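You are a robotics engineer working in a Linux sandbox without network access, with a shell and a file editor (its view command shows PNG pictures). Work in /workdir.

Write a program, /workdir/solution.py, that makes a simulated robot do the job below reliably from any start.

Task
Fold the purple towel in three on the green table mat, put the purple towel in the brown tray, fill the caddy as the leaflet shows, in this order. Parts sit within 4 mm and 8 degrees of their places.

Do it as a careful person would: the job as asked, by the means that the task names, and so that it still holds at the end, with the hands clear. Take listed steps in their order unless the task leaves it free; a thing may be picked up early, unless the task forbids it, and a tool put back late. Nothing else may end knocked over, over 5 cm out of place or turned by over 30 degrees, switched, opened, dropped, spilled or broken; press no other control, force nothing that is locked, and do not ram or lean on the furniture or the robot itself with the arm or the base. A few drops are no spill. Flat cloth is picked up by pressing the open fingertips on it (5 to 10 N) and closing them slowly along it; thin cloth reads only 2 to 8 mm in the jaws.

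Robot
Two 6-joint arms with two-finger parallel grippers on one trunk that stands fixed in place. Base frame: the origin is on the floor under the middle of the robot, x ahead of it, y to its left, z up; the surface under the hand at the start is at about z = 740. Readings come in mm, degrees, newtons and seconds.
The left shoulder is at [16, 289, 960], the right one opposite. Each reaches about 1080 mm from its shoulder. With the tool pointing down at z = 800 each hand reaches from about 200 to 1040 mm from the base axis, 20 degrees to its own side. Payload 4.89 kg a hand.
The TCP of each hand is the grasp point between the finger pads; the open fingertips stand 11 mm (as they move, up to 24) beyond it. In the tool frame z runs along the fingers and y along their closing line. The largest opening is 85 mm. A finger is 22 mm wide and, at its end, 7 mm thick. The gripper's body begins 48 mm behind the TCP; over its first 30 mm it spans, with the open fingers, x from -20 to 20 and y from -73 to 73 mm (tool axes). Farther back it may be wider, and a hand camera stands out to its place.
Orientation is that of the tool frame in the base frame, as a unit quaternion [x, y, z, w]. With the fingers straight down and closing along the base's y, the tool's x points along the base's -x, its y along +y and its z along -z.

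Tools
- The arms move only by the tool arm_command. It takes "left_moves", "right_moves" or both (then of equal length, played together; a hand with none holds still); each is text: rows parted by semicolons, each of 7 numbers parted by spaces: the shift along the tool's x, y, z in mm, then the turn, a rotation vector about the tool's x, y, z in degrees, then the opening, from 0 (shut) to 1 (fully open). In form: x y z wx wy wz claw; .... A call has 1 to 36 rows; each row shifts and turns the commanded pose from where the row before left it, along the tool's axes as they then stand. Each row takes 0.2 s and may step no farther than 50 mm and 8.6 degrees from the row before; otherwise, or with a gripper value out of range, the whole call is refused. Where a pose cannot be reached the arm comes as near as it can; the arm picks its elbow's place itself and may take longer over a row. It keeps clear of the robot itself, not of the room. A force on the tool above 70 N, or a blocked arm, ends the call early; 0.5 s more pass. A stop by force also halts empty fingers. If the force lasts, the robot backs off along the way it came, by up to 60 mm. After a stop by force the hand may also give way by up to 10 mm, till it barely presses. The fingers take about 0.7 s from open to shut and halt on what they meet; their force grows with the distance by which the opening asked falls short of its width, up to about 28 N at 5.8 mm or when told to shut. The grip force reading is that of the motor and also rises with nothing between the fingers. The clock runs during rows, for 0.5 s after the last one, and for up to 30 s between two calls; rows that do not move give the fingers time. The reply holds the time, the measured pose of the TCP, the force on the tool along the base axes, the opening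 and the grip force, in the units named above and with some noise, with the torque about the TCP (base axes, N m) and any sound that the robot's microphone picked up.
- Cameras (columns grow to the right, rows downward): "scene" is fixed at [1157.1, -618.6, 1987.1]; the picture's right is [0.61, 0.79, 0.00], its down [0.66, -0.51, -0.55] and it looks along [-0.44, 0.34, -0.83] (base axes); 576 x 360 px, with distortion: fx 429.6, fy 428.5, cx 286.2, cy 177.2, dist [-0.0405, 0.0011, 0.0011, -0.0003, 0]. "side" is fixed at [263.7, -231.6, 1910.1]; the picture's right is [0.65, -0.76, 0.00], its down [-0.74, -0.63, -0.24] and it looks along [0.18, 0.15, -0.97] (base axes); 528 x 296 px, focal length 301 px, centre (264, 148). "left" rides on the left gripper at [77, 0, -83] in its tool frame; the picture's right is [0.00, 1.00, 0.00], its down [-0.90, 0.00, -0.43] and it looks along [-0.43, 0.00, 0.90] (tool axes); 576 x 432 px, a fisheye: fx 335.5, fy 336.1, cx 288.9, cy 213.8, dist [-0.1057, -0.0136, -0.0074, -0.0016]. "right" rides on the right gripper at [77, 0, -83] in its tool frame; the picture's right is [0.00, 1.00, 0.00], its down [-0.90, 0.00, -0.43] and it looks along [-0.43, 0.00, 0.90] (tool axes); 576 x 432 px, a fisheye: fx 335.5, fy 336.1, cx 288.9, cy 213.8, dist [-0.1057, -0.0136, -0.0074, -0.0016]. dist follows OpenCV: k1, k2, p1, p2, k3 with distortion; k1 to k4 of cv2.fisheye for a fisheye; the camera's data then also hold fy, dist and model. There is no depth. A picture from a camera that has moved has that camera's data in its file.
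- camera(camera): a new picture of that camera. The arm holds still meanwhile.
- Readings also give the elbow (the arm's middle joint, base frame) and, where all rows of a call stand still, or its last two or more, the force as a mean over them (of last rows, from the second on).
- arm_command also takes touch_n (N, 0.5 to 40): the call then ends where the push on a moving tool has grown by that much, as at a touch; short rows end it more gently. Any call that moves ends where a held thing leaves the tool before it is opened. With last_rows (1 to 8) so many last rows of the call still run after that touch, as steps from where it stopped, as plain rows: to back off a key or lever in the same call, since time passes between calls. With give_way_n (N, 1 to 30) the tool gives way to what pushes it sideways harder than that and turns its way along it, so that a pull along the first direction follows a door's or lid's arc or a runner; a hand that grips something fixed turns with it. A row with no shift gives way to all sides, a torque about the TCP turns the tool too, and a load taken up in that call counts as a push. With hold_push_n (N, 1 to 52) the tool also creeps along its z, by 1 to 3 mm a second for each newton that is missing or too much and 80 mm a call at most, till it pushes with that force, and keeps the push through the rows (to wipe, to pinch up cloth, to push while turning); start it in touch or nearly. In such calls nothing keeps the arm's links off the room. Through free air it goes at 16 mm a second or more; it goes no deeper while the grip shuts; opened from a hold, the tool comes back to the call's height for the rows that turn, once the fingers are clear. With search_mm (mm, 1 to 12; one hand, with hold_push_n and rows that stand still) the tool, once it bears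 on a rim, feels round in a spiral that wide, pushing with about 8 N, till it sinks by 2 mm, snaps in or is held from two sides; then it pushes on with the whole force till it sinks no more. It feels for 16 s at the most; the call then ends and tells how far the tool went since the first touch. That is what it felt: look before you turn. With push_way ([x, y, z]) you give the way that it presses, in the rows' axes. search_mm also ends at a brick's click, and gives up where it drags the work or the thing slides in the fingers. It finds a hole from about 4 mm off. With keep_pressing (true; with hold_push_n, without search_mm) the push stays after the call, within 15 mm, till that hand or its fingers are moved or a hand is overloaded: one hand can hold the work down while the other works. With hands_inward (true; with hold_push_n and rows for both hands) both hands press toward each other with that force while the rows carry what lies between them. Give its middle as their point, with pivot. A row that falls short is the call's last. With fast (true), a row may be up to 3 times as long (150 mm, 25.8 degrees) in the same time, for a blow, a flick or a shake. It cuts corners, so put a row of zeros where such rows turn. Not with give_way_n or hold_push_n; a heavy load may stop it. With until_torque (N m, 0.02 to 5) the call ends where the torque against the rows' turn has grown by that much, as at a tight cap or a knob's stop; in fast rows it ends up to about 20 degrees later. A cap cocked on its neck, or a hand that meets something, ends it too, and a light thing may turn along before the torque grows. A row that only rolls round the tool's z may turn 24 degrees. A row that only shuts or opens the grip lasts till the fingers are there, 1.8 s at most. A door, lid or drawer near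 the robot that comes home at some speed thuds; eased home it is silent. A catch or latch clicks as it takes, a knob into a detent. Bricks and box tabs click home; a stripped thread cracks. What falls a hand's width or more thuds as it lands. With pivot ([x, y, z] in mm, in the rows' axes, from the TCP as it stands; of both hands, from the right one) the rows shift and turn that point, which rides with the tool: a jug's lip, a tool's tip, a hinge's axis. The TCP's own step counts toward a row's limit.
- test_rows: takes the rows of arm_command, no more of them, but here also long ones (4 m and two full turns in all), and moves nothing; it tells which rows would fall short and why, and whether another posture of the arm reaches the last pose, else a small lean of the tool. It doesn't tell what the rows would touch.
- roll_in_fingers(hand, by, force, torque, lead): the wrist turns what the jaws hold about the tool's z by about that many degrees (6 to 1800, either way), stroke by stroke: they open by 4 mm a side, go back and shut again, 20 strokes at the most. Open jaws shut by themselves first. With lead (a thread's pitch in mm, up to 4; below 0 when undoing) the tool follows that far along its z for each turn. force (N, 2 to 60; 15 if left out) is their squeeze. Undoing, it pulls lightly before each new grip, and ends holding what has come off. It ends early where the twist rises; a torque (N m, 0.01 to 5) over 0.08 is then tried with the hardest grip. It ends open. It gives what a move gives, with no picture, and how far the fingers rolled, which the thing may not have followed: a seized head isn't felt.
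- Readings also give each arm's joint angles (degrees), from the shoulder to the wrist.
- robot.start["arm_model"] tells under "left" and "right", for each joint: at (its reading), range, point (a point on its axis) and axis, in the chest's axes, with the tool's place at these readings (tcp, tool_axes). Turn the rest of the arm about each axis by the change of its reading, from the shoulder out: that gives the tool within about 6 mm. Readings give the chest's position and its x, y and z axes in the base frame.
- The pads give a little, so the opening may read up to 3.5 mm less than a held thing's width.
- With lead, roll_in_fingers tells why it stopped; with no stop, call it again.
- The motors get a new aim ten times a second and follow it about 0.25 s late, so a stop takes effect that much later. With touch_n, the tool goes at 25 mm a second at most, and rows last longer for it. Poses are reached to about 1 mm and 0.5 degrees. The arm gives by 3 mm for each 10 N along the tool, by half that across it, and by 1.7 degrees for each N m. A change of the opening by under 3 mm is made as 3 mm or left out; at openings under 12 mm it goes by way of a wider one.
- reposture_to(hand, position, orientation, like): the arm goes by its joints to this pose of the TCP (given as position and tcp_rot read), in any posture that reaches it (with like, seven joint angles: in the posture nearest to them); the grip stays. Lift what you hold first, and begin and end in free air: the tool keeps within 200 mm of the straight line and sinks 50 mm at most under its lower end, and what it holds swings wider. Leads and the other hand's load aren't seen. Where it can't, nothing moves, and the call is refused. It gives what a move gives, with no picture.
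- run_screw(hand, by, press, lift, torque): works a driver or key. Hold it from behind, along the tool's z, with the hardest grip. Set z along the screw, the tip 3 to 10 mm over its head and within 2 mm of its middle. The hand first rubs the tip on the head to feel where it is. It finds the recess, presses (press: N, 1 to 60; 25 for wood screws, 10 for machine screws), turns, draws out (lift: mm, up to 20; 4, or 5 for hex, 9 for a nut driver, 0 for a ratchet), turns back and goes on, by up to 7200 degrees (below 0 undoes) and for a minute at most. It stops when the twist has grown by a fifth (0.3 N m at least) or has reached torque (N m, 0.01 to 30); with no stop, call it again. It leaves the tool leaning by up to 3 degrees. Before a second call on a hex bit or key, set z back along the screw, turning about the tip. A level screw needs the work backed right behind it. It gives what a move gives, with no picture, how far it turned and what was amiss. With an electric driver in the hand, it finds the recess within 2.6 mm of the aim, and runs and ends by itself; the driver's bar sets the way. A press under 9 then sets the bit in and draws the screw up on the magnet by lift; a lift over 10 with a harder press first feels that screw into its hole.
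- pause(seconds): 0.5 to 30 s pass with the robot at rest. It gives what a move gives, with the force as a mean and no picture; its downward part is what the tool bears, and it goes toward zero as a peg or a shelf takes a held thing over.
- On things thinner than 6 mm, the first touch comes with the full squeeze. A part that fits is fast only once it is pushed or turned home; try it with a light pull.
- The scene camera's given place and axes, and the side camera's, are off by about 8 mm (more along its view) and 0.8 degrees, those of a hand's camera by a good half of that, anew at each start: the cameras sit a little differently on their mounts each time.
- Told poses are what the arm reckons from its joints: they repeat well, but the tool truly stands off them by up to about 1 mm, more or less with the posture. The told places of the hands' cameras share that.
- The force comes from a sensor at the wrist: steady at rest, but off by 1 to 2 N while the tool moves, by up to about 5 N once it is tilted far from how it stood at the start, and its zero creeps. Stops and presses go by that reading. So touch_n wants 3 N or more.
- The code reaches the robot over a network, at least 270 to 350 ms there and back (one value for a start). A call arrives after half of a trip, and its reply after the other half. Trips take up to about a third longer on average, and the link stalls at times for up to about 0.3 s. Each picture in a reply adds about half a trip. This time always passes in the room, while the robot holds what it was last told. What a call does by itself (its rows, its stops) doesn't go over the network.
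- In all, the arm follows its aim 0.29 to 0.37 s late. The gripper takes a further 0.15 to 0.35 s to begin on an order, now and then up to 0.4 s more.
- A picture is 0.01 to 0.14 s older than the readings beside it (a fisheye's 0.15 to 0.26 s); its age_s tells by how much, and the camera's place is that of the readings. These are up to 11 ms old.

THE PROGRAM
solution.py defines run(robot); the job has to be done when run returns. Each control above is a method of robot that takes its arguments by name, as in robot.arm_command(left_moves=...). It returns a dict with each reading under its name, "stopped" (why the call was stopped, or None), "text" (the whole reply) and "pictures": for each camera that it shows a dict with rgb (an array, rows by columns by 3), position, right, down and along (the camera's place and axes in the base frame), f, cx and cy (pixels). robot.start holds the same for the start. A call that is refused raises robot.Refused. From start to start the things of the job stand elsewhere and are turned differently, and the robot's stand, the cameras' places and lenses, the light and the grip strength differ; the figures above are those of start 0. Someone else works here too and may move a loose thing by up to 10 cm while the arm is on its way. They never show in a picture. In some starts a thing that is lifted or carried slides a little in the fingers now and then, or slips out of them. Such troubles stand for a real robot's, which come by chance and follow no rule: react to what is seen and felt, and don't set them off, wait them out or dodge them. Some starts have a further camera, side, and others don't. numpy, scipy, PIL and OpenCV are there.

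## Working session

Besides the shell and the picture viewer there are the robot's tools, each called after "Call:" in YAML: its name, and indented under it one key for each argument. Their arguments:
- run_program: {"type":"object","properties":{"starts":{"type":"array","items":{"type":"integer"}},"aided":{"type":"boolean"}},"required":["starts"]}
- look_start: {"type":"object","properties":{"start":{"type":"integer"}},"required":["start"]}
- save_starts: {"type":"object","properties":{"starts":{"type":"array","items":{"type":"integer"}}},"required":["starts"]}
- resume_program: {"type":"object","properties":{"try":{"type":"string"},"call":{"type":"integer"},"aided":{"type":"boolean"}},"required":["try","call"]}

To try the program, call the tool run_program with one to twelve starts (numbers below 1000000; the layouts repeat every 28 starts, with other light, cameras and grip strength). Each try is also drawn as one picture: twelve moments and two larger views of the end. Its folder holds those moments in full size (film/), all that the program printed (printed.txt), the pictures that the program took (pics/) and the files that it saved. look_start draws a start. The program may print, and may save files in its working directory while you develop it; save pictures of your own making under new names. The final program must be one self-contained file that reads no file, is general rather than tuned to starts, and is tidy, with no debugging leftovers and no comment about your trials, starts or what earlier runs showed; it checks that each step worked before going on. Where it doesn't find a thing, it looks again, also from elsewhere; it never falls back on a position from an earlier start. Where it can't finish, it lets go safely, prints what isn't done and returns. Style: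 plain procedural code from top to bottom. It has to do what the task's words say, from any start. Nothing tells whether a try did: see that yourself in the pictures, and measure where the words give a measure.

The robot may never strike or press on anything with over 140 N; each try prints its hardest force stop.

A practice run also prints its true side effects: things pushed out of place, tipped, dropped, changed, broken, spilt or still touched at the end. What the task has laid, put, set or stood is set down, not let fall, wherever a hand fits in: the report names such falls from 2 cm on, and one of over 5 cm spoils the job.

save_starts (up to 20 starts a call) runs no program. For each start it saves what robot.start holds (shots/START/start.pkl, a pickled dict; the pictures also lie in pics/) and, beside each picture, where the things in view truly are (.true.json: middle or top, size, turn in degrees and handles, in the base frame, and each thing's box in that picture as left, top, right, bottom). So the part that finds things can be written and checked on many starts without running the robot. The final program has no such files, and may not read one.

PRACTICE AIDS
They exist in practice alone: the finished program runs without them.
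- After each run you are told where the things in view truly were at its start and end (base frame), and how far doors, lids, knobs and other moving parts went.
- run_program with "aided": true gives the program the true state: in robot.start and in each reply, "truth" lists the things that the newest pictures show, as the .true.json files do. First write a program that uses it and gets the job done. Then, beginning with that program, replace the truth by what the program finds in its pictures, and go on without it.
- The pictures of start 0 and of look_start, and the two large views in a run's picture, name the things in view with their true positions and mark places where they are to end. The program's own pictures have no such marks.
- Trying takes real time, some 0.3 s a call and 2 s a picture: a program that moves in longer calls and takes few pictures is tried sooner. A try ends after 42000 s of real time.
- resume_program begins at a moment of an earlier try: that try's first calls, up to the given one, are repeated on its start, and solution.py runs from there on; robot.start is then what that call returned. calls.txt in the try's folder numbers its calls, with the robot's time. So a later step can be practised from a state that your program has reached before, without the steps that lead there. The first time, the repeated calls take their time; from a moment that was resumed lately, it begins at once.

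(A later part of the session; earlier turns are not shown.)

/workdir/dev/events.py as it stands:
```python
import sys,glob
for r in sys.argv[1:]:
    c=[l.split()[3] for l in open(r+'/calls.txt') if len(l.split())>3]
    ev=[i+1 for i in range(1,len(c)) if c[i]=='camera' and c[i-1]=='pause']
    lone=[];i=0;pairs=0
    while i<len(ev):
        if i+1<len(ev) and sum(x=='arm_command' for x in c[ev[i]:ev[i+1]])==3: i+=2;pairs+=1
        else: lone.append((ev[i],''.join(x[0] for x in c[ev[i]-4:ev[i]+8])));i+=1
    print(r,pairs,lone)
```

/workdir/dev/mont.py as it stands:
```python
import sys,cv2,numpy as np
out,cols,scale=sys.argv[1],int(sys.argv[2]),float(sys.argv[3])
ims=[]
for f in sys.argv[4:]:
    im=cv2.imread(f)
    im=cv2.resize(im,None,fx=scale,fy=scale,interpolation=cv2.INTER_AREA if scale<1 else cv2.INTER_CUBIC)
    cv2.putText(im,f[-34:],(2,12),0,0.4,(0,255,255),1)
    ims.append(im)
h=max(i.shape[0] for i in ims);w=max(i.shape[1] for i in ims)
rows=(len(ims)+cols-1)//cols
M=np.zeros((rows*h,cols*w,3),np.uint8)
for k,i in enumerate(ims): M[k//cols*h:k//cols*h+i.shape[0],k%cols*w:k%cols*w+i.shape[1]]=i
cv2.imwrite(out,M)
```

View /tmp/e.png

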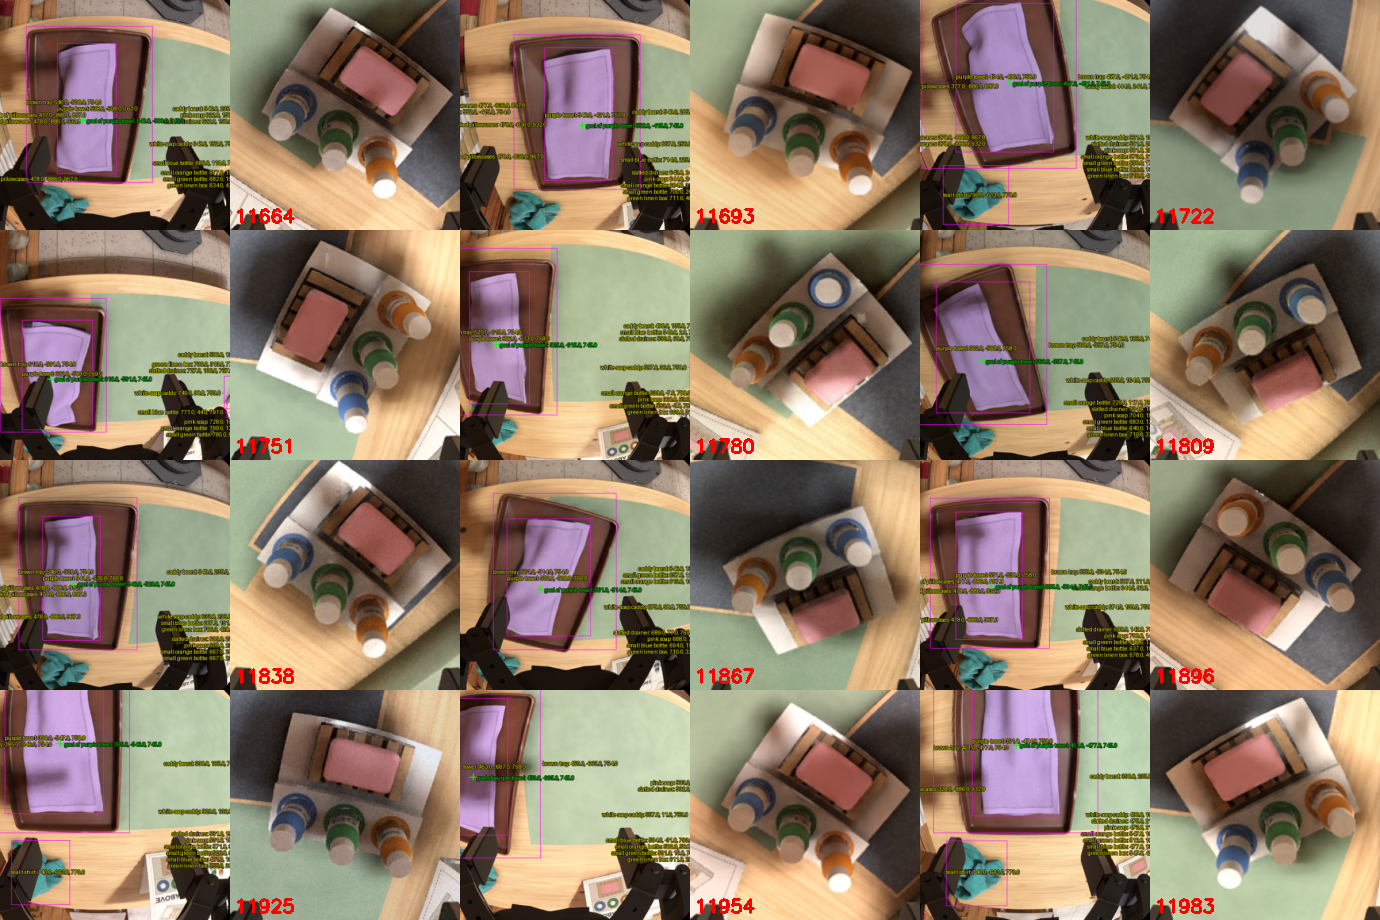

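Call:
run_program:
  starts: [11316,11345,11374,11403,11432,11461,11490,11519,11548,11577,11606,11635]

```text
start 11316: the program ran to its end; ended at 422 s after 190 calls; force stops 0; side effects: none; picture: runs/098_start11316/film.png
truly, at the start (base frame, mm): purple towel middle [455.0, -109.0, 743.0], its own corners [[299.0, -333.0, 744.0], [597.0, -336.0, 743.0], [605.0, 106.0, 745.0], [307.0, 109.0, 743.0]], 100% lying open; green table mat top [455.0, -110.0, 740.0], turned -90.0 degrees; tray top [467.0, -512.0, 745.0], turned -85.0 degrees; white soap caddy middle [556.0, 181.0, 759.0], turned 33.0 degrees; slatted drainer middle [390.0, 312.0, 756.0], turned -46.0 degrees; pink soap middle [311.0, 112.0, 756.0], turned -124.0 degrees; small orange bottle middle [401.0, 86.0, 781.0], turned -176.0 degrees; small green bottle middle [407.0, 228.0, 784.0], turned -164.0 degrees; small blue bottle middle [466.0, 313.0, 784.0], turned 79.0 degrees; green linen box middle [610.0, 420.0, 775.0], turned -90.0 degrees; caddy board middle [434.0, 234.0, 744.0], turned -88.0 degrees; leaflet middle [826.0, -37.0, 873.0], turned -97.0 degrees; brown tray middle [467.0, -512.0, 754.0], turned -85.0 degrees
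truly, at the end (base frame, mm): purple towel middle [465.0, -515.0, 757.0], its own corners [[305.0, -471.0, 748.0], [595.0, -429.0, 781.0], [613.0, -556.0, 756.0], [333.0, -583.0, 754.0]], 33% lying open; green table mat top [455.0, -110.0, 740.0], turned -90.0 degrees; tray top [467.0, -512.0, 745.0], turned -85.0 degrees; white soap caddy middle [556.0, 182.0, 759.0], turned 33.0 degrees; slatted drainer middle [569.0, 162.0, 765.0], turned 33.0 degrees; pink soap middle [315.0, 269.0, 757.0], turned -120.0 degrees; small orange bottle middle [330.0, 205.0, 784.0], turned -179.0 degrees; small green bottle middle [407.0, 228.0, 784.0], turned -164.0 degrees; small blue bottle middle [466.0, 313.0, 784.0], turned 79.0 degrees; brown tray middle [467.0, -512.0, 754.0], turned -85.0 degrees; green linen box middle [610.0, 420.0, 775.0], turned -90.0 degrees; caddy board middle [434.0, 234.0, 744.0], turned -88.0 degrees; banded pack of pillowcases middle [378.0, -886.0, 967.0], turned 179.0 degrees; banded pack of pillowcases middle [378.0, -886.0, 932.0], turned -178.0 degrees; banded pack of pillowcases middle [377.0, -886.0, 897.0], turned -178.0 degrees; teal t-shirt middle [790.0, -613.0, 770.0], its own corners (two of the hem, then the upper outer ends) [[736.0, -629.0, 741.0], [748.0, -567.0, 741.0], [772.0, -517.0, 741.0], [835.0, -631.0, 741.0]], the middle of its top edge [778.0, -562.0, 773.0], 21% lying open
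Stopped because no hand gets round the drainer. Not done: fill the caddy.

start 11345: the program ran to its end; ended at 506 s after 235 calls; force stops 0; side effects: none; picture: runs/098_start11345/film.png
truly, at the start (base frame, mm): purple towel middle [405.0, -209.0, 743.0], its own corners [[249.0, -433.0, 744.0], [547.0, -436.0, 743.0], [555.0, 6.0, 745.0], [257.0, 9.0, 743.0]], 100% lying open; green table mat top [405.0, -210.0, 740.0], turned -90.0 degrees; tray top [396.0, -591.0, 745.0], turned -82.0 degrees; white soap caddy middle [511.0, 142.0, 759.0], turned -90.0 degrees; slatted drainer middle [268.0, 227.0, 753.0], turned 175.0 degrees; pink soap middle [316.0, 119.0, 757.0], turned -14.0 degrees; small orange bottle middle [419.0, 33.0, 776.0], turned 156.0 degrees; small green bottle middle [338.0, 39.0, 776.0], turned 112.0 degrees; small blue bottle middle [342.0, 222.0, 784.0], turned 63.0 degrees; leaflet middle [745.0, -185.0, 873.0], turned -105.0 degrees; caddy board middle [419.0, 142.0, 744.0], turned -90.0 degrees; green linen box middle [560.0, 320.0, 775.0], turned -90.0 degrees; brown tray middle [396.0, -591.0, 754.0], turned -82.0 degrees
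truly, at the end (base frame, mm): purple towel middle [390.0, -589.0, 757.0], its own corners [[226.0, -567.0, 748.0], [510.0, -484.0, 777.0], [544.0, -621.0, 756.0], [261.0, -663.0, 755.0]], 34% lying open; green table mat top [405.0, -210.0, 740.0], turned -90.0 degrees; tray top [396.0, -591.0, 745.0], turned -82.0 degrees; white soap caddy middle [511.0, 142.0, 759.0], turned -90.0 degrees; slatted drainer middle [485.0, 143.0, 765.0], turned 90.0 degrees; pink soap middle [486.0, 141.0, 782.0], turned -90.0 degrees; small orange bottle middle [545.0, 187.0, 793.0], turned 97.0 degrees; small green bottle middle [544.0, 141.0, 793.0], turned 111.0 degrees; small blue bottle middle [545.0, 97.0, 793.0], turned 3.0 degrees; brown tray middle [396.0, -591.0, 754.0], turned -82.0 degrees; green linen box middle [560.0, 320.0, 775.0], turned -90.0 degrees; caddy board middle [419.0, 142.0, 744.0], turned -90.0 degrees; leaflet middle [745.0, -185.0, 873.0], turned -105.0 degrees
Done: the towel lies folded in the tray and the caddy is filled.

start 11374: the program ran to its end; ended at 558 s after 257 calls; force stops 0; side effects: none; picture: runs/098_start11374/film.png
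truly, at the start (base frame, mm): purple towel middle [605.0, -209.0, 743.0], its own corners [[449.0, -433.0, 744.0], [747.0, -436.0, 743.0], [755.0, 6.0, 745.0], [457.0, 9.0, 743.0]], 100% lying open; green table mat top [605.0, -210.0, 740.0], turned -90.0 degrees; tray top [602.0, -614.0, 745.0], turned -103.0 degrees; white soap caddy middle [715.0, 124.0, 759.0], turned 169.0 degrees; slatted drainer middle [529.0, 227.0, 756.0], turned -74.0 degrees; pink soap middle [511.0, 109.0, 757.0], turned 172.0 degrees; small orange bottle middle [596.0, 89.0, 784.0], turned -74.0 degrees; small green bottle middle [632.0, -19.0, 781.0], turned -116.0 degrees; small blue bottle middle [445.0, 50.0, 776.0], turned -146.0 degrees; caddy board middle [638.0, 141.0, 744.0], turned -91.0 degrees; brown tray middle [602.0, -614.0, 754.0], turned -103.0 degrees; green linen box middle [733.0, 324.0, 775.0], turned -88.0 degrees
truly, at the end (base frame, mm): purple towel middle [609.0, -609.0, 759.0], its own corners [[488.0, -500.0, 774.0], [761.0, -590.0, 748.0], [731.0, -672.0, 754.0], [448.0, -624.0, 757.0]], 31% lying open; green table mat top [605.0, -210.0, 740.0], turned -90.0 degrees; tray top [602.0, -614.0, 745.0], turned -103.0 degrees; white soap caddy middle [714.0, 122.0, 759.0], turned 169.0 degrees; slatted drainer middle [719.0, 147.0, 765.0], turned -11.0 degrees; pink soap middle [719.0, 146.0, 782.0], turned 169.0 degrees; small orange bottle middle [752.0, 81.0, 793.0], turned -72.0 degrees; small green bottle middle [708.0, 89.0, 793.0], turned -140.0 degrees; small blue bottle middle [664.0, 97.0, 793.0], turned -65.0 degrees; brown tray middle [602.0, -614.0, 754.0], turned -103.0 degrees; green linen box middle [733.0, 324.0, 775.0], turned -88.0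 degrees
Done: the towel lies folded in the tray and the caddy is filled.

start 11403: the program ran to its end; ended at 641 s after 298 calls; force stops 0; side effects: none; picture: runs/098_start11403/film.png
truly, at the start (base frame, mm): purple towel middle [555.0, -159.0, 743.0], its own corners [[399.0, -383.0, 744.0], [697.0, -386.0, 743.0], [705.0, 56.0, 745.0], [407.0, 59.0, 743.0]], 100% lying open; green table mat top [555.0, -160.0, 740.0], turned -90.0 degrees; tray top [545.0, -574.0, 745.0], turned -96.0 degrees; white soap caddy middle [688.0, 199.0, 759.0], turned 37.0 degrees; slatted drainer middle [395.0, 196.0, 756.0], turned -4.0 degrees; pink soap middle [422.0, 130.0, 757.0], turned 0.0 degrees; small orange bottle middle [439.0, 47.0, 781.0], turned -119.0 degrees; small green bottle middle [608.0, 26.0, 781.0], turned 111.0 degrees; small blue bottle middle [335.0, 267.0, 753.0], turned 88.0 degrees; green linen box middle [710.0, 370.0, 775.0], turned -90.0 degrees; caddy board middle [540.0, 185.0, 744.0], turned -90.0 degrees; brown tray middle [545.0, -574.0, 754.0], turned -96.0 degrees; leaflet middle [926.0, -66.0, 873.0], turned -97.0 degrees
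truly, at the end (base frame, mm): purple towel middle [545.0, -574.0, 758.0], its own corners [[398.0, -498.0, 748.0], [690.0, -519.0, 782.0], [677.0, -649.0, 756.0], [410.0, -599.0, 753.0]], 31% lying open; green table mat top [555.0, -160.0, 740.0], turned -90.0 degrees; tray top [545.0, -574.0, 745.0], turned -96.0 degrees; white soap caddy middle [687.0, 200.0, 759.0], turned 37.0 degrees; slatted drainer middle [702.0, 180.0, 765.0], turned 37.0 degrees; pink soap middle [703.0, 180.0, 782.0], turned 37.0 degrees; small orange bottle middle [631.0, 200.0, 793.0], turned -98.0 degrees; small green bottle middle [667.0, 227.0, 793.0], turned 118.0 degrees; small blue bottle middle [703.0, 254.0, 793.0], turned -72.0 degrees; brown tray middle [545.0, -574.0, 754.0], turned -96.0 degrees; green linen box middle [710.0, 370.0, 775.0], turned -90.0 degrees; caddy board middle [540.0, 185.0, 744.0], turned -90.0 degrees
Done: the towel lies folded in the tray and the caddy is filled.

start 11432: the program ran to its end; ended at 634 s after 289 calls; force stops 0; side effects: none; picture: runs/098_start11432/film.png
truly, at the start (base frame, mm): purple towel middle [554.0, -159.0, 746.0], its own corners [[405.0, -375.0, 771.0], [694.0, -387.0, 743.0], [703.0, 56.0, 744.0], [410.0, 51.0, 756.0]], 99% lying open; green table mat top [555.0, -160.0, 740.0], turned -90.0 degrees; tray top [565.0, -483.0, 745.0], turned -105.0 degrees; white soap caddy middle [658.0, 169.0, 759.0], turned -91.0 degrees; slatted drainer middle [403.0, 252.0, 753.0], turned -91.0 degrees; pink soap middle [451.0, 27.0, 749.0], turned -134.0 degrees; small orange bottle middle [575.0, 35.0, 758.0], turned -3.0 degrees; small green bottle middle [493.0, 131.0, 784.0], turned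 1.0 degrees; small blue bottle middle [504.0, 229.0, 784.0], turned -136.0 degrees; caddy board middle [557.0, 172.0, 744.0], turned -91.0 degrees; brown tray middle [565.0, -483.0, 754.0], turned -105.0 degrees; green linen box middle [688.0, 373.0, 775.0], turned -89.0 degrees; leaflet middle [916.0, -50.0, 873.0], turned -84.0 degrees
truly, at the end (base frame, mm): purple towel middle [555.0, -491.0, 757.0], its own corners [[430.0, -388.0, 763.0], [712.0, -476.0, 773.0], [671.0, -588.0, 754.0], [412.0, -499.0, 751.0]], 31% lying open; green table mat top [555.0, -160.0, 740.0], turned -90.0 degrees; tray top [565.0, -483.0, 745.0], turned -105.0 degrees; white soap caddy middle [658.0, 169.0, 759.0], turned -91.0 degrees; slatted drainer middle [633.0, 170.0, 765.0], turned -90.0 degrees; pink soap middle [634.0, 170.0, 782.0], turned -90.0 degrees; small orange bottle middle [692.0, 213.0, 793.0], turned -92.0 degrees; small green bottle middle [692.0, 170.0, 793.0], turned 2.0 degrees; small blue bottle middle [691.0, 124.0, 793.0], turned 163.0 degrees; brown tray middle [565.0, -483.0, 754.0], turned -105.0 degrees; green linen box middle [688.0, 373.0, 775.0], turned -89.0 degrees; caddy board middle [557.0, 172.0, 744.0], turned -91.0 degrees
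Done: the towel lies folded in the tray and the caddy is filled.

start 11461: the program ran to its end; ended at 615 s after 269 calls; force stops 0; side effects: none; picture: runs/098_start11461/film.png
truly, at the start (base frame, mm): purple towel middle [505.0, -259.0, 743.0], its own corners [[349.0, -483.0, 744.0], [647.0, -486.0, 743.0], [655.0, -44.0, 745.0], [357.0, -41.0, 743.0]], 100% lying open; green table mat top [505.0, -260.0, 740.0], turned -90.0 degrees; tray top [506.0, -647.0, 745.0], turned -94.0 degrees; white soap caddy middle [623.0, 44.0, 759.0], turned -151.0 degrees; slatted drainer middle [337.0, 150.0, 755.0], turned -64.0 degrees; pink soap middle [361.0, -9.0, 756.0], turned -79.0 degrees; small orange bottle middle [485.0, 66.0, 784.0], turned 16.0 degrees; small green bottle middle [453.0, -68.0, 757.0], turned -16.0 degrees; small blue bottle middle [355.0, 56.0, 784.0], turned -67.0 degrees; brown tray middle [506.0, -647.0, 754.0], turned -94.0 degrees; caddy board middle [491.0, 78.0, 744.0], turned -94.0 degrees
truly, at the end (base frame, mm): purple towel middle [500.0, -652.0, 758.0], its own corners [[345.0, -599.0, 748.0], [638.0, -577.0, 779.0], [643.0, -712.0, 756.0], [371.0, -691.0, 755.0]], 32% lying open; green table mat top [505.0, -260.0, 740.0], turned -90.0 degrees; tray top [506.0, -647.0, 745.0], turned -94.0 degrees; white soap caddy middle [623.0, 43.0, 759.0], turned -151.0 degrees; slatted drainer middle [611.0, 64.0, 765.0], turned -150.0 degrees; pink soap middle [611.0, 65.0, 782.0], turned -151.0 degrees; small orange bottle middle [679.0, 36.0, 793.0], turned 44.0 degrees; small green bottle middle [641.0, 14.0, 793.0], turned -79.0 degrees; small blue bottle middle [601.0, -9.0, 793.0], turned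 -36.0 degrees; brown tray middle [506.0, -647.0, 754.0], turned -94.0 degrees; green linen box middle [660.0, 270.0, 775.0], turned -90.0 degrees
Done: the towel lies folded in the tray and the caddy is filled.

start 11490: the program ran to its end; ended at 660 s after 321 calls; force stops 0; side effects: none; picture: runs/098_start11490/film.png
truly, at the start (base frame, mm): purple towel middle [555.0, -159.0, 743.0], its own corners [[399.0, -383.0, 744.0], [697.0, -386.0, 743.0], [705.0, 56.0, 745.0], [407.0, 59.0, 743.0]], 100% lying open; green table mat top [555.0, -160.0, 740.0], turned -90.0 degrees; tray top [579.0, -542.0, 745.0], turned -84.0 degrees; white soap caddy middle [674.0, 206.0, 759.0], turned -159.0 degrees; slatted drainer middle [386.0, 88.0, 753.0], turned -77.0 degrees; pink soap middle [534.0, 26.0, 755.0], turned 73.0 degrees; small orange bottle middle [461.0, 115.0, 761.0], turned 4.0 degrees; small green bottle middle [543.0, 100.0, 784.0], turned -172.0 degrees; small blue bottle middle [455.0, 315.0, 753.0], turned 0.0 degrees; brown tray middle [579.0, -542.0, 754.0], turned -84.0 degrees; caddy board middle [540.0, 185.0, 744.0], turned -90.0 degrees; green linen box middle [693.0, 376.0, 775.0], turned -90.0 degrees; leaflet middle [896.0, -44.0, 873.0], turned -92.0 degrees
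truly, at the end (base frame, mm): purple towel middle [577.0, -540.0, 757.0], its own corners [[416.0, -496.0, 754.0], [708.0, -458.0, 775.0], [726.0, -582.0, 755.0], [437.0, -595.0, 753.0]], 32% lying open; green table mat top [555.0, -160.0, 740.0], turned -90.0 degrees; tray top [579.0, -542.0, 745.0], turned -84.0 degrees; white soap caddy middle [674.0, 205.0, 759.0], turned -159.0 degrees; slatted drainer middle [665.0, 229.0, 765.0], turned -159.0 degrees; pink soap middle [665.0, 228.0, 782.0], turned 21.0 degrees; small orange bottle middle [728.0, 189.0, 793.0], turned 72.0 degrees; small green bottle middle [687.0, 174.0, 793.0], turned 177.0 degrees; small blue bottle middle [645.0, 158.0, 793.0], turned 46.0 degrees; brown tray middle [579.0, -542.0, 754.0], turned -84.0 degrees; green linen box middle [693.0, 376.0, 775.0], turned -90.0 degrees; caddy board middle [540.0, 185.0, 744.0], turned -90.0 degrees
Done: the towel lies folded in the tray and the caddy is filled.

start 11519: the program ran to its end; ended at 466 s after 225 calls; force stops 0; side effects: none; picture: runs/098_start11519/film.png
truly, at the start (base frame, mm): purple towel middle [555.0, -159.0, 743.0], its own corners [[399.0, -383.0, 744.0], [697.0, -386.0, 743.0], [705.0, 56.0, 745.0], [407.0, 59.0, 743.0]], 100% lying open; green table mat top [555.0, -160.0, 740.0], turned -90.0 degrees; tray top [551.0, -565.0, 745.0], turned -80.0 degrees; white soap caddy middle [674.0, 181.0, 759.0], turned 127.0 degrees; slatted drainer middle [380.0, 267.0, 753.0], turned 5.0 degrees; pink soap middle [446.0, 130.0, 757.0], turned -4.0 degrees; small orange bottle middle [539.0, 38.0, 781.0], turned -50.0 degrees; small green bottle middle [558.0, 134.0, 784.0], turned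 -10.0 degrees; small blue bottle middle [500.0, 247.0, 784.0], turned -90.0 degrees; green linen box middle [714.0, 365.0, 775.0], turned -89.0 degrees; caddy board middle [540.0, 185.0, 744.0], turned -90.0 degrees; leaflet middle [896.0, -17.0, 873.0], turned -92.0 degrees
truly, at the end (base frame, mm): purple towel middle [548.0, -566.0, 758.0], its own corners [[384.0, -541.0, 748.0], [670.0, -471.0, 781.0], [699.0, -601.0, 757.0], [418.0, -635.0, 753.0]], 32% lying open; green table mat top [555.0, -160.0, 740.0], turned -90.0 degrees; tray top [551.0, -565.0, 745.0], turned -80.0 degrees; white soap caddy middle [672.0, 180.0, 759.0], turned 128.0 degrees; slatted drainer middle [692.0, 196.0, 765.0], turned -52.0 degrees; pink soap middle [692.0, 195.0, 782.0], turned -52.0 degrees; small orange bottle middle [673.0, 123.0, 793.0], turned -85.0 degrees; small green bottle middle [645.0, 160.0, 793.0], turned -1.0 degrees; small blue bottle middle [618.0, 195.0, 793.0], turned -98.0 degrees; brown tray middle [551.0, -565.0, 754.0], turned -80.0 degrees; green linen box middle [714.0, 365.0, 775.0], turned -89.0 degrees; caddy board middle [540.0, 185.0, 744.0], turned -90.0 degrees
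Done: the towel lies folded in the tray and the caddy is filled.

start 11548: the program ran to its end; ended at 676 s after 318 calls; force stops 0; side effects: none; picture: runs/098_start11548/film.png
truly, at the start (base frame, mm): purple towel middle [555.0, -109.0, 743.0], its own corners [[399.0, -333.0, 744.0], [697.0, -336.0, 743.0], [705.0, 106.0, 745.0], [407.0, 109.0, 743.0]], 100% lying open; green table mat top [555.0, -110.0, 740.0], turned -90.0 degrees; tray top [562.0, -470.0, 745.0], turned -86.0 degrees; white soap caddy middle [695.0, 214.0, 759.0], turned -88.0 degrees; slatted drainer middle [376.0, 289.0, 755.0], turned 36.0 degrees; pink soap middle [559.0, 204.0, 757.0], turned 165.0 degrees; small orange bottle middle [484.0, 82.0, 781.0], turned -62.0 degrees; small green bottle middle [562.0, 88.0, 781.0], turned -98.0 degrees; small blue bottle middle [568.0, 313.0, 784.0], turned -35.0 degrees; caddy board middle [540.0, 235.0, 744.0], turned -90.0 degrees; green linen box middle [710.0, 420.0, 775.0], turned -90.0 degrees; brown tray middle [562.0, -470.0, 754.0], turned -86.0 degrees; leaflet middle [922.0, 57.0, 873.0], turned -75.0 degrees
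truly, at the end (base frame, mm): purple towel middle [561.0, -479.0, 759.0], its own corners [[405.0, -447.0, 749.0], [694.0, -399.0, 781.0], [703.0, -527.0, 754.0], [422.0, -527.0, 754.0]], 30% lying open; green table mat top [555.0, -110.0, 740.0], turned -90.0 degrees; tray top [562.0, -470.0, 745.0], turned -86.0 degrees; white soap caddy middle [696.0, 214.0, 759.0], turned -88.0 degrees; slatted drainer middle [672.0, 213.0, 768.0], turned 92.0 degrees; pink soap middle [674.0, 214.0, 786.0], turned 92.0 degrees; small orange bottle middle [732.0, 261.0, 788.0], turned -132.0 degrees; small green bottle middle [734.0, 215.0, 788.0], turned -98.0 degrees; small blue bottle middle [736.0, 170.0, 788.0], turned -93.0 degrees; brown tray middle [562.0, -470.0, 754.0], turned -86.0 degrees; caddy board middle [540.0, 235.0, 744.0], turned -90.0 degrees; green linen box middle [710.0, 420.0, 775.0], turned -90.0 degrees; banded pack of pillowcases middle [478.0, -886.0, 967.0], turned 179.0 degrees; banded pack of pillowcases middle [478.0, -886.0, 932.0], turned -178.0 degrees; banded pack of pillowcases middle [477.0, -886.0, 897.0], turned -178.0 degrees
Done: the towel lies folded in the tray and the caddy is filled.

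start 11577: the program ran to its end; ended at 561 s after 256 calls; force stops 0; side effects: none; picture: runs/098_start11577/film.png
truly, at the start (base frame, mm): purple towel middle [505.0, -209.0, 743.0], its own corners [[349.0, -433.0, 744.0], [647.0, -436.0, 743.0], [655.0, 6.0, 744.0], [357.0, 9.0, 743.0]], 100% lying open; green table mat top [505.0, -210.0, 740.0], turned -90.0 degrees; tray top [509.0, -591.0, 745.0], turned -78.0 degrees; white soap caddy middle [635.0, 137.0, 759.0], turned -2.0 degrees; slatted drainer middle [352.0, 223.0, 756.0], turned 73.0 degrees; pink soap middle [476.0, 61.0, 757.0], turned -98.0 degrees; small orange bottle middle [420.0, -21.0, 781.0], turned 119.0 degrees; small green bottle middle [546.0, -14.0, 757.0], turned 180.0 degrees; small blue bottle middle [328.0, 47.0, 784.0], turned 87.0 degrees; green linen box middle [660.0, 320.0, 775.0], turned -90.0 degrees; brown tray middle [509.0, -591.0, 754.0], turned -78.0 degrees; caddy board middle [475.0, 139.0, 744.0], turned -88.0 degrees; leaflet middle [876.0, -125.0, 873.0], turned -94.0 degrees; teal t-shirt middle [840.0, -713.0, 770.0], its own corners (two of the hem, then the upper outer ends) [[786.0, -729.0, 741.0], [799.0, -666.0, 741.0], [822.0, -617.0, 741.0], [885.0, -730.0, 741.0]], the middle of its top edge [828.0, -662.0, 773.0], 21% lying open
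truly, at the end (base frame, mm): purple towel middle [507.0, -588.0, 758.0], its own corners [[344.0, -562.0, 748.0], [630.0, -491.0, 781.0], [655.0, -620.0, 755.0], [394.0, -658.0, 755.0]], 32% lying open; green table mat top [505.0, -210.0, 740.0], turned -90.0 degrees; tray top [509.0, -591.0, 745.0], turned -78.0 degrees; white soap caddy middle [635.0, 138.0, 758.0], turned -2.0 degrees; slatted drainer middle [636.0, 112.0, 765.0], turned 178.0 degrees; pink soap middle [637.0, 113.0, 782.0], turned 178.0 degrees; small orange bottle middle [596.0, 173.0, 797.0], turned 132.0 degrees; small green bottle middle [640.0, 172.0, 792.0], turned -146.0 degrees; small blue bottle middle [685.0, 170.0, 787.0], turned 84.0 degrees; brown tray middle [509.0, -591.0, 754.0], turned -78.0 degrees; green linen box middle [660.0, 320.0, 775.0], turned -90.0 degrees; caddy board middle [475.0, 139.0, 744.0], turned -88.0 degrees
Done: the towel lies folded in the tray and the caddy is filled.

start 11606: the program ran to its end; ended at 517 s after 247 calls; force stops 0; side effects: none; picture: runs/098_start11606/film.png
truly, at the start (base frame, mm): purple towel middle [405.0, -159.0, 743.0], its own corners [[249.0, -383.0, 744.0], [547.0, -386.0, 743.0], [555.0, 56.0, 745.0], [257.0, 59.0, 743.0]], 100% lying open; green table mat top [405.0, -160.0, 740.0], turned -90.0 degrees; tray top [423.0, -555.0, 745.0], turned -83.0 degrees; white soap caddy middle [500.0, 182.0, 759.0], turned -92.0 degrees; slatted drainer middle [303.0, 260.0, 756.0], turned 24.0 degrees; pink soap middle [329.0, 117.0, 757.0], turned -121.0 degrees; small orange bottle middle [431.0, 28.0, 781.0], turned -104.0 degrees; small green bottle middle [340.0, 49.0, 781.0], turned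 -60.0 degrees; small blue bottle middle [397.0, 247.0, 784.0], turned 175.0 degrees; caddy board middle [408.0, 185.0, 744.0], turned -92.0 degrees; leaflet middle [754.0, -2.0, 873.0], turned -71.0 degrees; green linen box middle [560.0, 370.0, 775.0], turned -90.0 degrees; brown tray middle [423.0, -555.0, 754.0], turned -83.0 degrees; teal t-shirt middle [740.0, -663.0, 770.0], its own corners (two of the hem, then the upper outer ends) [[686.0, -679.0, 741.0], [699.0, -616.0, 741.0], [722.0, -567.0, 741.0], [785.0, -680.0, 741.0]], the middle of its top edge [728.0, -612.0, 773.0], 21% lying open
truly, at the end (base frame, mm): purple towel middle [425.0, -554.0, 758.0], its own corners [[264.0, -502.0, 748.0], [554.0, -468.0, 779.0], [570.0, -602.0, 757.0], [301.0, -606.0, 754.0]], 33% lying open; green table mat top [405.0, -160.0, 740.0], turned -90.0 degrees; tray top [423.0, -555.0, 745.0], turned -83.0 degrees; white soap caddy middle [500.0, 182.0, 759.0], turned -92.0 degrees; slatted drainer middle [476.0, 181.0, 765.0], turned 89.0 degrees; pink soap middle [476.0, 183.0, 782.0], turned -92.0 degrees; small orange bottle middle [536.0, 225.0, 793.0], turned -165.0 degrees; small green bottle middle [535.0, 181.0, 793.0], turned -30.0 degrees; small blue bottle middle [532.0, 136.0, 793.0], turned 114.0 degrees; brown tray middle [423.0, -555.0, 754.0], turned -83.0 degrees; green linen box middle [560.0, 370.0, 775.0], turned -90.0 degrees; caddy board middle [408.0, 185.0, 744.0], turned -92.0 degrees; teal t-shirt middle [740.0, -663.0, 770.0], its own corners (two of the hem, then the upper outer ends) [[686.0, -679.0, 741.0], [699.0, -616.0, 741.0], [722.0, -567.0, 741.0], [785.0, -680.0, 741.0]], the middle of its top edge [728.0, -612.0, 773.0],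 21% lying open
Done: the towel lies folded in the tray and the caddy is filled.

start 11635: the program ran to its end; ended at 506 s after 237 calls; force stops 0; side effects: none; picture: runs/098_start11635/film.png
truly, at the start (base frame, mm): purple towel middle [405.0, -160.0, 743.0], its own corners [[249.0, -383.0, 744.0], [547.0, -386.0, 743.0], [552.0, 56.0, 744.0], [258.0, 59.0, 743.0]], 100% lying open; green table mat top [405.0, -160.0, 740.0], turned -90.0 degrees; tray top [404.0, -529.0, 745.0], turned -82.0 degrees; white soap caddy middle [482.0, 185.0, 759.0], turned -90.0 degrees; slatted drainer middle [249.0, 244.0, 756.0], turned -72.0 degrees; pink soap middle [318.0, 133.0, 757.0], turned 83.0 degrees; small orange bottle middle [462.0, 83.0, 762.0], turned -78.0 degrees; small green bottle middle [358.0, 195.0, 784.0], turned 97.0 degrees; small blue bottle middle [350.0, 247.0, 784.0], turned -90.0 degrees; leaflet middle [752.0, -45.0, 873.0], turned -76.0 degrees; caddy board middle [390.0, 185.0, 744.0], turned -90.0 degrees; green linen box middle [559.0, 371.0, 775.0], turned -92.0 degrees; brown tray middle [404.0, -529.0, 754.0], turned -82.0 degrees
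truly, at the end (base frame, mm): purple towel middle [396.0, -533.0, 758.0], its own corners [[236.0, -493.0, 754.0], [526.0, -443.0, 780.0], [543.0, -577.0, 756.0], [253.0, -581.0, 753.0]], 32% lying open; green table mat top [405.0, -160.0, 740.0], turned -90.0 degrees; tray top [404.0, -529.0, 745.0], turned -82.0 degrees; white soap caddy middle [482.0, 185.0, 759.0], turned -90.0 degrees; slatted drainer middle [458.0, 185.0, 765.0], turned -90.0 degrees; pink soap middle [459.0, 186.0, 782.0], turned 90.0 degrees; small orange bottle middle [516.0, 230.0, 793.0], turned -142.0 degrees; small green bottle middle [516.0, 184.0, 793.0], turned 103.0 degrees; small blue bottle middle [516.0, 140.0, 793.0], turned -151.0 degrees; brown tray middle [404.0, -529.0, 754.0], turned -82.0 degrees; green linen box middle [559.0, 371.0, 775.0], turned -92.0 degrees; caddy board middle [390.0, 185.0, 744.0], turned -90.0 degrees; teal t-shirt middle [740.0, -663.0, 770.0], its own corners (two of the hem, then the upper outer ends) [[686.0, -679.0, 741.0], [698.0, -617.0, 741.0], [722.0, -567.0, 741.0], [785.0, -681.0, 741.0]], the middle of its top edge [728.0, -612.0, 773.0], 21% lying open
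Done: the towel lies folded in the tray and the caddy is filled.
```

Call:
run_program:
  starts: [11200,11229,11258,11287]

```text
start 11200: the program ran to its end; ended at 674 s after 308 calls; force stops 0; side effects: none; picture: runs/099_start11200/film.png
truly, at the start (base frame, mm): purple towel middle [505.0, -159.0, 743.0], its own corners [[349.0, -383.0, 744.0], [647.0, -386.0, 743.0], [655.0, 56.0, 745.0], [357.0, 59.0, 742.0]], 100% lying open; green table mat top [505.0, -160.0, 740.0], turned -90.0 degrees; tray top [493.0, -528.0, 745.0], turned -85.0 degrees; white soap caddy middle [592.0, 118.0, 759.0], turned -120.0 degrees; slatted drainer middle [369.0, 251.0, 756.0], turned -54.0 degrees; pink soap middle [360.0, 48.0, 754.0], turned -88.0 degrees; small orange bottle middle [456.0, 146.0, 784.0], turned 104.0 degrees; small green bottle middle [440.0, 60.0, 757.0], turned -4.0 degrees; small blue bottle middle [619.0, 242.0, 784.0], turned -75.0 degrees; caddy board middle [504.0, 189.0, 744.0], turned -89.0 degrees; brown tray middle [493.0, -528.0, 754.0], turned -85.0 degrees; green linen box middle [660.0, 370.0, 775.0], turned -90.0 degrees; leaflet middle [873.0, -8.0, 873.0], turned -97.0 degrees
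truly, at the end (base frame, mm): purple towel middle [492.0, -521.0, 757.0], its own corners [[328.0, -485.0, 748.0], [614.0, -419.0, 769.0], [642.0, -560.0, 756.0], [371.0, -589.0, 755.0]], 33% lying open; green table mat top [505.0, -160.0, 740.0], turned -90.0 degrees; tray top [493.0, -528.0, 745.0], turned -85.0 degrees; white soap caddy middle [592.0, 118.0, 759.0], turned -120.0 degrees; slatted drainer middle [570.0, 131.0, 765.0], turned -120.0 degrees; pink soap middle [571.0, 131.0, 782.0], turned -120.0 degrees; small orange bottle middle [644.0, 139.0, 793.0], turned 163.0 degrees; small green bottle middle [622.0, 101.0, 793.0], turned -13.0 degrees; small blue bottle middle [600.0, 62.0, 793.0], turned -34.0 degrees; brown tray middle [493.0, -528.0, 754.0], turned -85.0 degrees; green linen box middle [660.0, 370.0, 775.0], turned -90.0 degrees; caddy board middle [504.0, 189.0, 744.0], turned -89.0 degrees
Done: the towel lies folded in the tray and the caddy is filled.

start 11229: the program ran to its end; ended at 713 s after 427 calls; force stops 0; side effects: none; picture: runs/099_start11229/film.png
truly, at the start (base frame, mm): purple towel middle [605.0, -259.0, 743.0], its own corners [[449.0, -482.0, 746.0], [747.0, -486.0, 743.0], [755.0, -44.0, 745.0], [457.0, -41.0, 743.0]], 100% lying open; green table mat top [605.0, -260.0, 740.0], turned -90.0 degrees; tray top [612.0, -629.0, 745.0], turned -99.0 degrees; white soap caddy middle [697.0, 3.0, 759.0], turned -57.0 degrees; slatted drainer middle [459.0, 175.0, 756.0], turned 110.0 degrees; pink soap middle [519.0, 27.0, 757.0], turned 114.0 degrees; small orange bottle middle [527.0, -54.0, 781.0], turned -73.0 degrees; small green bottle middle [580.0, 4.0, 784.0], turned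 -53.0 degrees; small blue bottle middle [605.0, 146.0, 784.0], turned 93.0 degrees; caddy board middle [601.0, 91.0, 744.0], turned -89.0 degrees; brown tray middle [612.0, -629.0, 754.0], turned -99.0 degrees; green linen box middle [760.0, 270.0, 775.0], turned -90.0 degrees
truly, at the end (base frame, mm): purple towel middle [615.0, -632.0, 759.0], its own corners [[487.0, -532.0, 770.0], [765.0, -610.0, 753.0], [745.0, -692.0, 755.0], [458.0, -658.0, 759.0]], 30% lying open; green table mat top [605.0, -260.0, 740.0], turned -90.0 degrees; tray top [612.0, -629.0, 745.0], turned -99.0 degrees; white soap caddy middle [697.0, 3.0, 759.0], turned -57.0 degrees; slatted drainer middle [676.0, -10.0, 765.0], turned 123.0 degrees; pink soap middle [677.0, -10.0, 782.0], turned 123.0 degrees; small orange bottle middle [701.0, 59.0, 793.0], turned -87.0 degrees; small green bottle middle [725.0, 22.0, 793.0], turned -20.0 degrees; small blue bottle middle [749.0, -16.0, 793.0], turned 38.0 degrees; brown tray middle [612.0, -629.0, 754.0], turned -99.0 degrees; green linen box middle [760.0, 270.0, 775.0], turned -90.0 degrees
Done: the towel lies folded in the tray and the caddy is filled.

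start 11258: the program ran to its end; ended at 551 s after 246 calls; force stops 0; side effects: none; picture: runs/099_start11258/film.png
truly, at the start (base frame, mm): purple towel middle [605.0, -159.0, 743.0], its own corners [[449.0, -383.0, 744.0], [747.0, -386.0, 743.0], [755.0, 56.0, 745.0], [456.0, 59.0, 743.0]], 100% lying open; green table mat top [605.0, -160.0, 740.0], turned -90.0 degrees; tray top [602.0, -544.0, 745.0], turned -79.0 degrees; white soap caddy middle [710.0, 136.0, 759.0], turned 154.0 degrees; slatted drainer middle [444.0, 288.0, 754.0], turned -74.0 degrees; pink soap middle [517.0, 29.0, 755.0], turned -8.0 degrees; small orange bottle middle [491.0, 98.0, 784.0], turned 84.0 degrees; small green bottle middle [586.0, 100.0, 784.0], turned -99.0 degrees; small blue bottle middle [613.0, 267.0, 784.0], turned 24.0 degrees; caddy board middle [577.0, 182.0, 744.0], turned -90.0 degrees; brown tray middle [602.0, -544.0, 754.0], turned -79.0 degrees; green linen box middle [750.0, 372.0, 775.0], turned -89.0 degrees
truly, at the end (base frame, mm): purple towel middle [604.0, -531.0, 759.0], its own corners [[455.0, -462.0, 764.0], [743.0, -459.0, 754.0], [745.0, -550.0, 754.0], [459.0, -599.0, 757.0]], 31% lying open; green table mat top [605.0, -160.0, 740.0], turned -90.0 degrees; tray top [602.0, -544.0, 745.0], turned -79.0 degrees; white soap caddy middle [710.0, 135.0, 759.0], turned 154.0 degrees; slatted drainer middle [720.0, 158.0, 765.0], turned -26.0 degrees; pink soap middle [721.0, 158.0, 782.0], turned -25.0 degrees; small orange bottle middle [736.0, 85.0, 793.0], turned 86.0 degrees; small green bottle middle [694.0, 105.0, 793.0], turned -111.0 degrees; small blue bottle middle [654.0, 124.0, 793.0], turned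 13.0 degrees; brown tray middle [602.0, -544.0, 754.0], turned -79.0 degrees; green linen box middle [750.0, 372.0, 775.0], turned -89.0 degrees; caddy board middle [577.0, 182.0, 744.0], turned -90.0 degrees
Done: the towel lies folded in the tray and the caddy is filled.

start 11287: the program ran to its end; ended at 696 s after 307 calls; force stops 0; side effects: none; picture: runs/099_start11287/film.png
truly, at the start (base frame, mm): purple towel middle [505.0, -259.0, 743.0], its own corners [[349.0, -483.0, 744.0], [647.0, -486.0, 743.0], [655.0, -44.0, 745.0], [357.0, -41.0, 742.0]], 100% lying open; green table mat top [505.0, -260.0, 740.0], turned -90.0 degrees; tray top [499.0, -623.0, 745.0], turned -95.0 degrees; white soap caddy middle [624.0, 20.0, 759.0], turned 58.0 degrees; slatted drainer middle [353.0, 144.0, 756.0], turned -124.0 degrees; pink soap middle [358.0, -66.0, 754.0], turned -165.0 degrees; small orange bottle middle [481.0, 88.0, 784.0], turned -113.0 degrees; small green bottle middle [449.0, -72.0, 781.0], turned -1.0 degrees; small blue bottle middle [450.0, 147.0, 784.0], turned -90.0 degrees; caddy board middle [490.0, 85.0, 744.0], turned -90.0 degrees; green linen box middle [666.0, 261.0, 775.0], turned -90.0 degrees; brown tray middle [499.0, -623.0, 754.0], turned -95.0 degrees; leaflet middle [866.0, -126.0, 873.0], turned -93.0 degrees
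truly, at the end (base frame, mm): purple towel middle [498.0, -634.0, 758.0], its own corners [[345.0, -569.0, 748.0], [639.0, -566.0, 780.0], [638.0, -699.0, 756.0], [359.0, -671.0, 763.0]], 33% lying open; green table mat top [505.0, -260.0, 740.0], turned -90.0 degrees; tray top [499.0, -623.0, 745.0], turned -95.0 degrees; white soap caddy middle [624.0, 20.0, 759.0], turned 58.0 degrees; slatted drainer middle [646.0, 7.0, 765.0], turned -122.0 degrees; pink soap middle [645.0, 7.0, 782.0], turned -122.0 degrees; small orange bottle middle [571.0, 1.0, 793.0], turned -55.0 degrees; small green bottle middle [595.0, 39.0, 793.0], turned -7.0 degrees; small blue bottle middle [620.0, 77.0, 793.0], turned -32.0 degrees; brown tray middle [499.0, -623.0, 754.0], turned -95.0 degrees; green linen box middle [666.0, 261.0, 775.0], turned -90.0 degrees
Done: the towel lies folded in the tray and the caddy is filled.
```

```bash
cd /workdir && d=runs/098_start11316; tail -36 $d/calls.txt | awk '{printf "%s:%s ", $1, substr($4,1,1)}'; echo; python3 dev/events.py runs/098_* runs/099_* | sed "s/([0-9]*, 'aapc*apaaa[a-z]*'),* *//g" | grep -v '\[\]'; python3 dev/mont.py /tmp/m.png 4 0.62 $(ls $d/pics/*left.png | tail -12); cat $d/pics/$(ls $d/pics | grep left.json | tail -1) | head -c 600
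```

```text
155:a 156:a 157:a 158:c 159:a 160:c 161:a 162:c 163:a 164:c 165:a 166:a 167:p 168:c 169:a 170:a 171:a 172:p 173:c 174:a 175:a 176:a 177:a 178:a 179:c 180:a 181:c 182:a 183:c 184:a 185:c 186:a 187:c 188:a 189:c 190:a 
runs/098_start11490 9 [(145, 'aapcaacacaca')]
runs/098_start11548 9 [(230, 'aapcaaapaaca')]
runs/099_start11200 7 [(26, 'aapcaaapaaca'), (206, 'aapcaacacaca')]
runs/099_start11229 6 [(190, 'aapccccccaaa'), (377, 'aapcaaapaaca')]
runs/099_start11287 7 [(177, 'aapcaaapaaca')]
{"position": [510.3, 193.6, 947.2], "right": [0.4966, 0.868, 0.0018], "down": [0.7234, -0.4151, 0.5518], "along": [0.4797, -0.2727, -0.834], "f": 335.5, "cx": 288.9, "cy": 213.8, "fy": 336.1, "dist": [-0.1057, -0.0136, -0.0074, -0.0016], "model": "fisheye", "age_s": 0.256}
```

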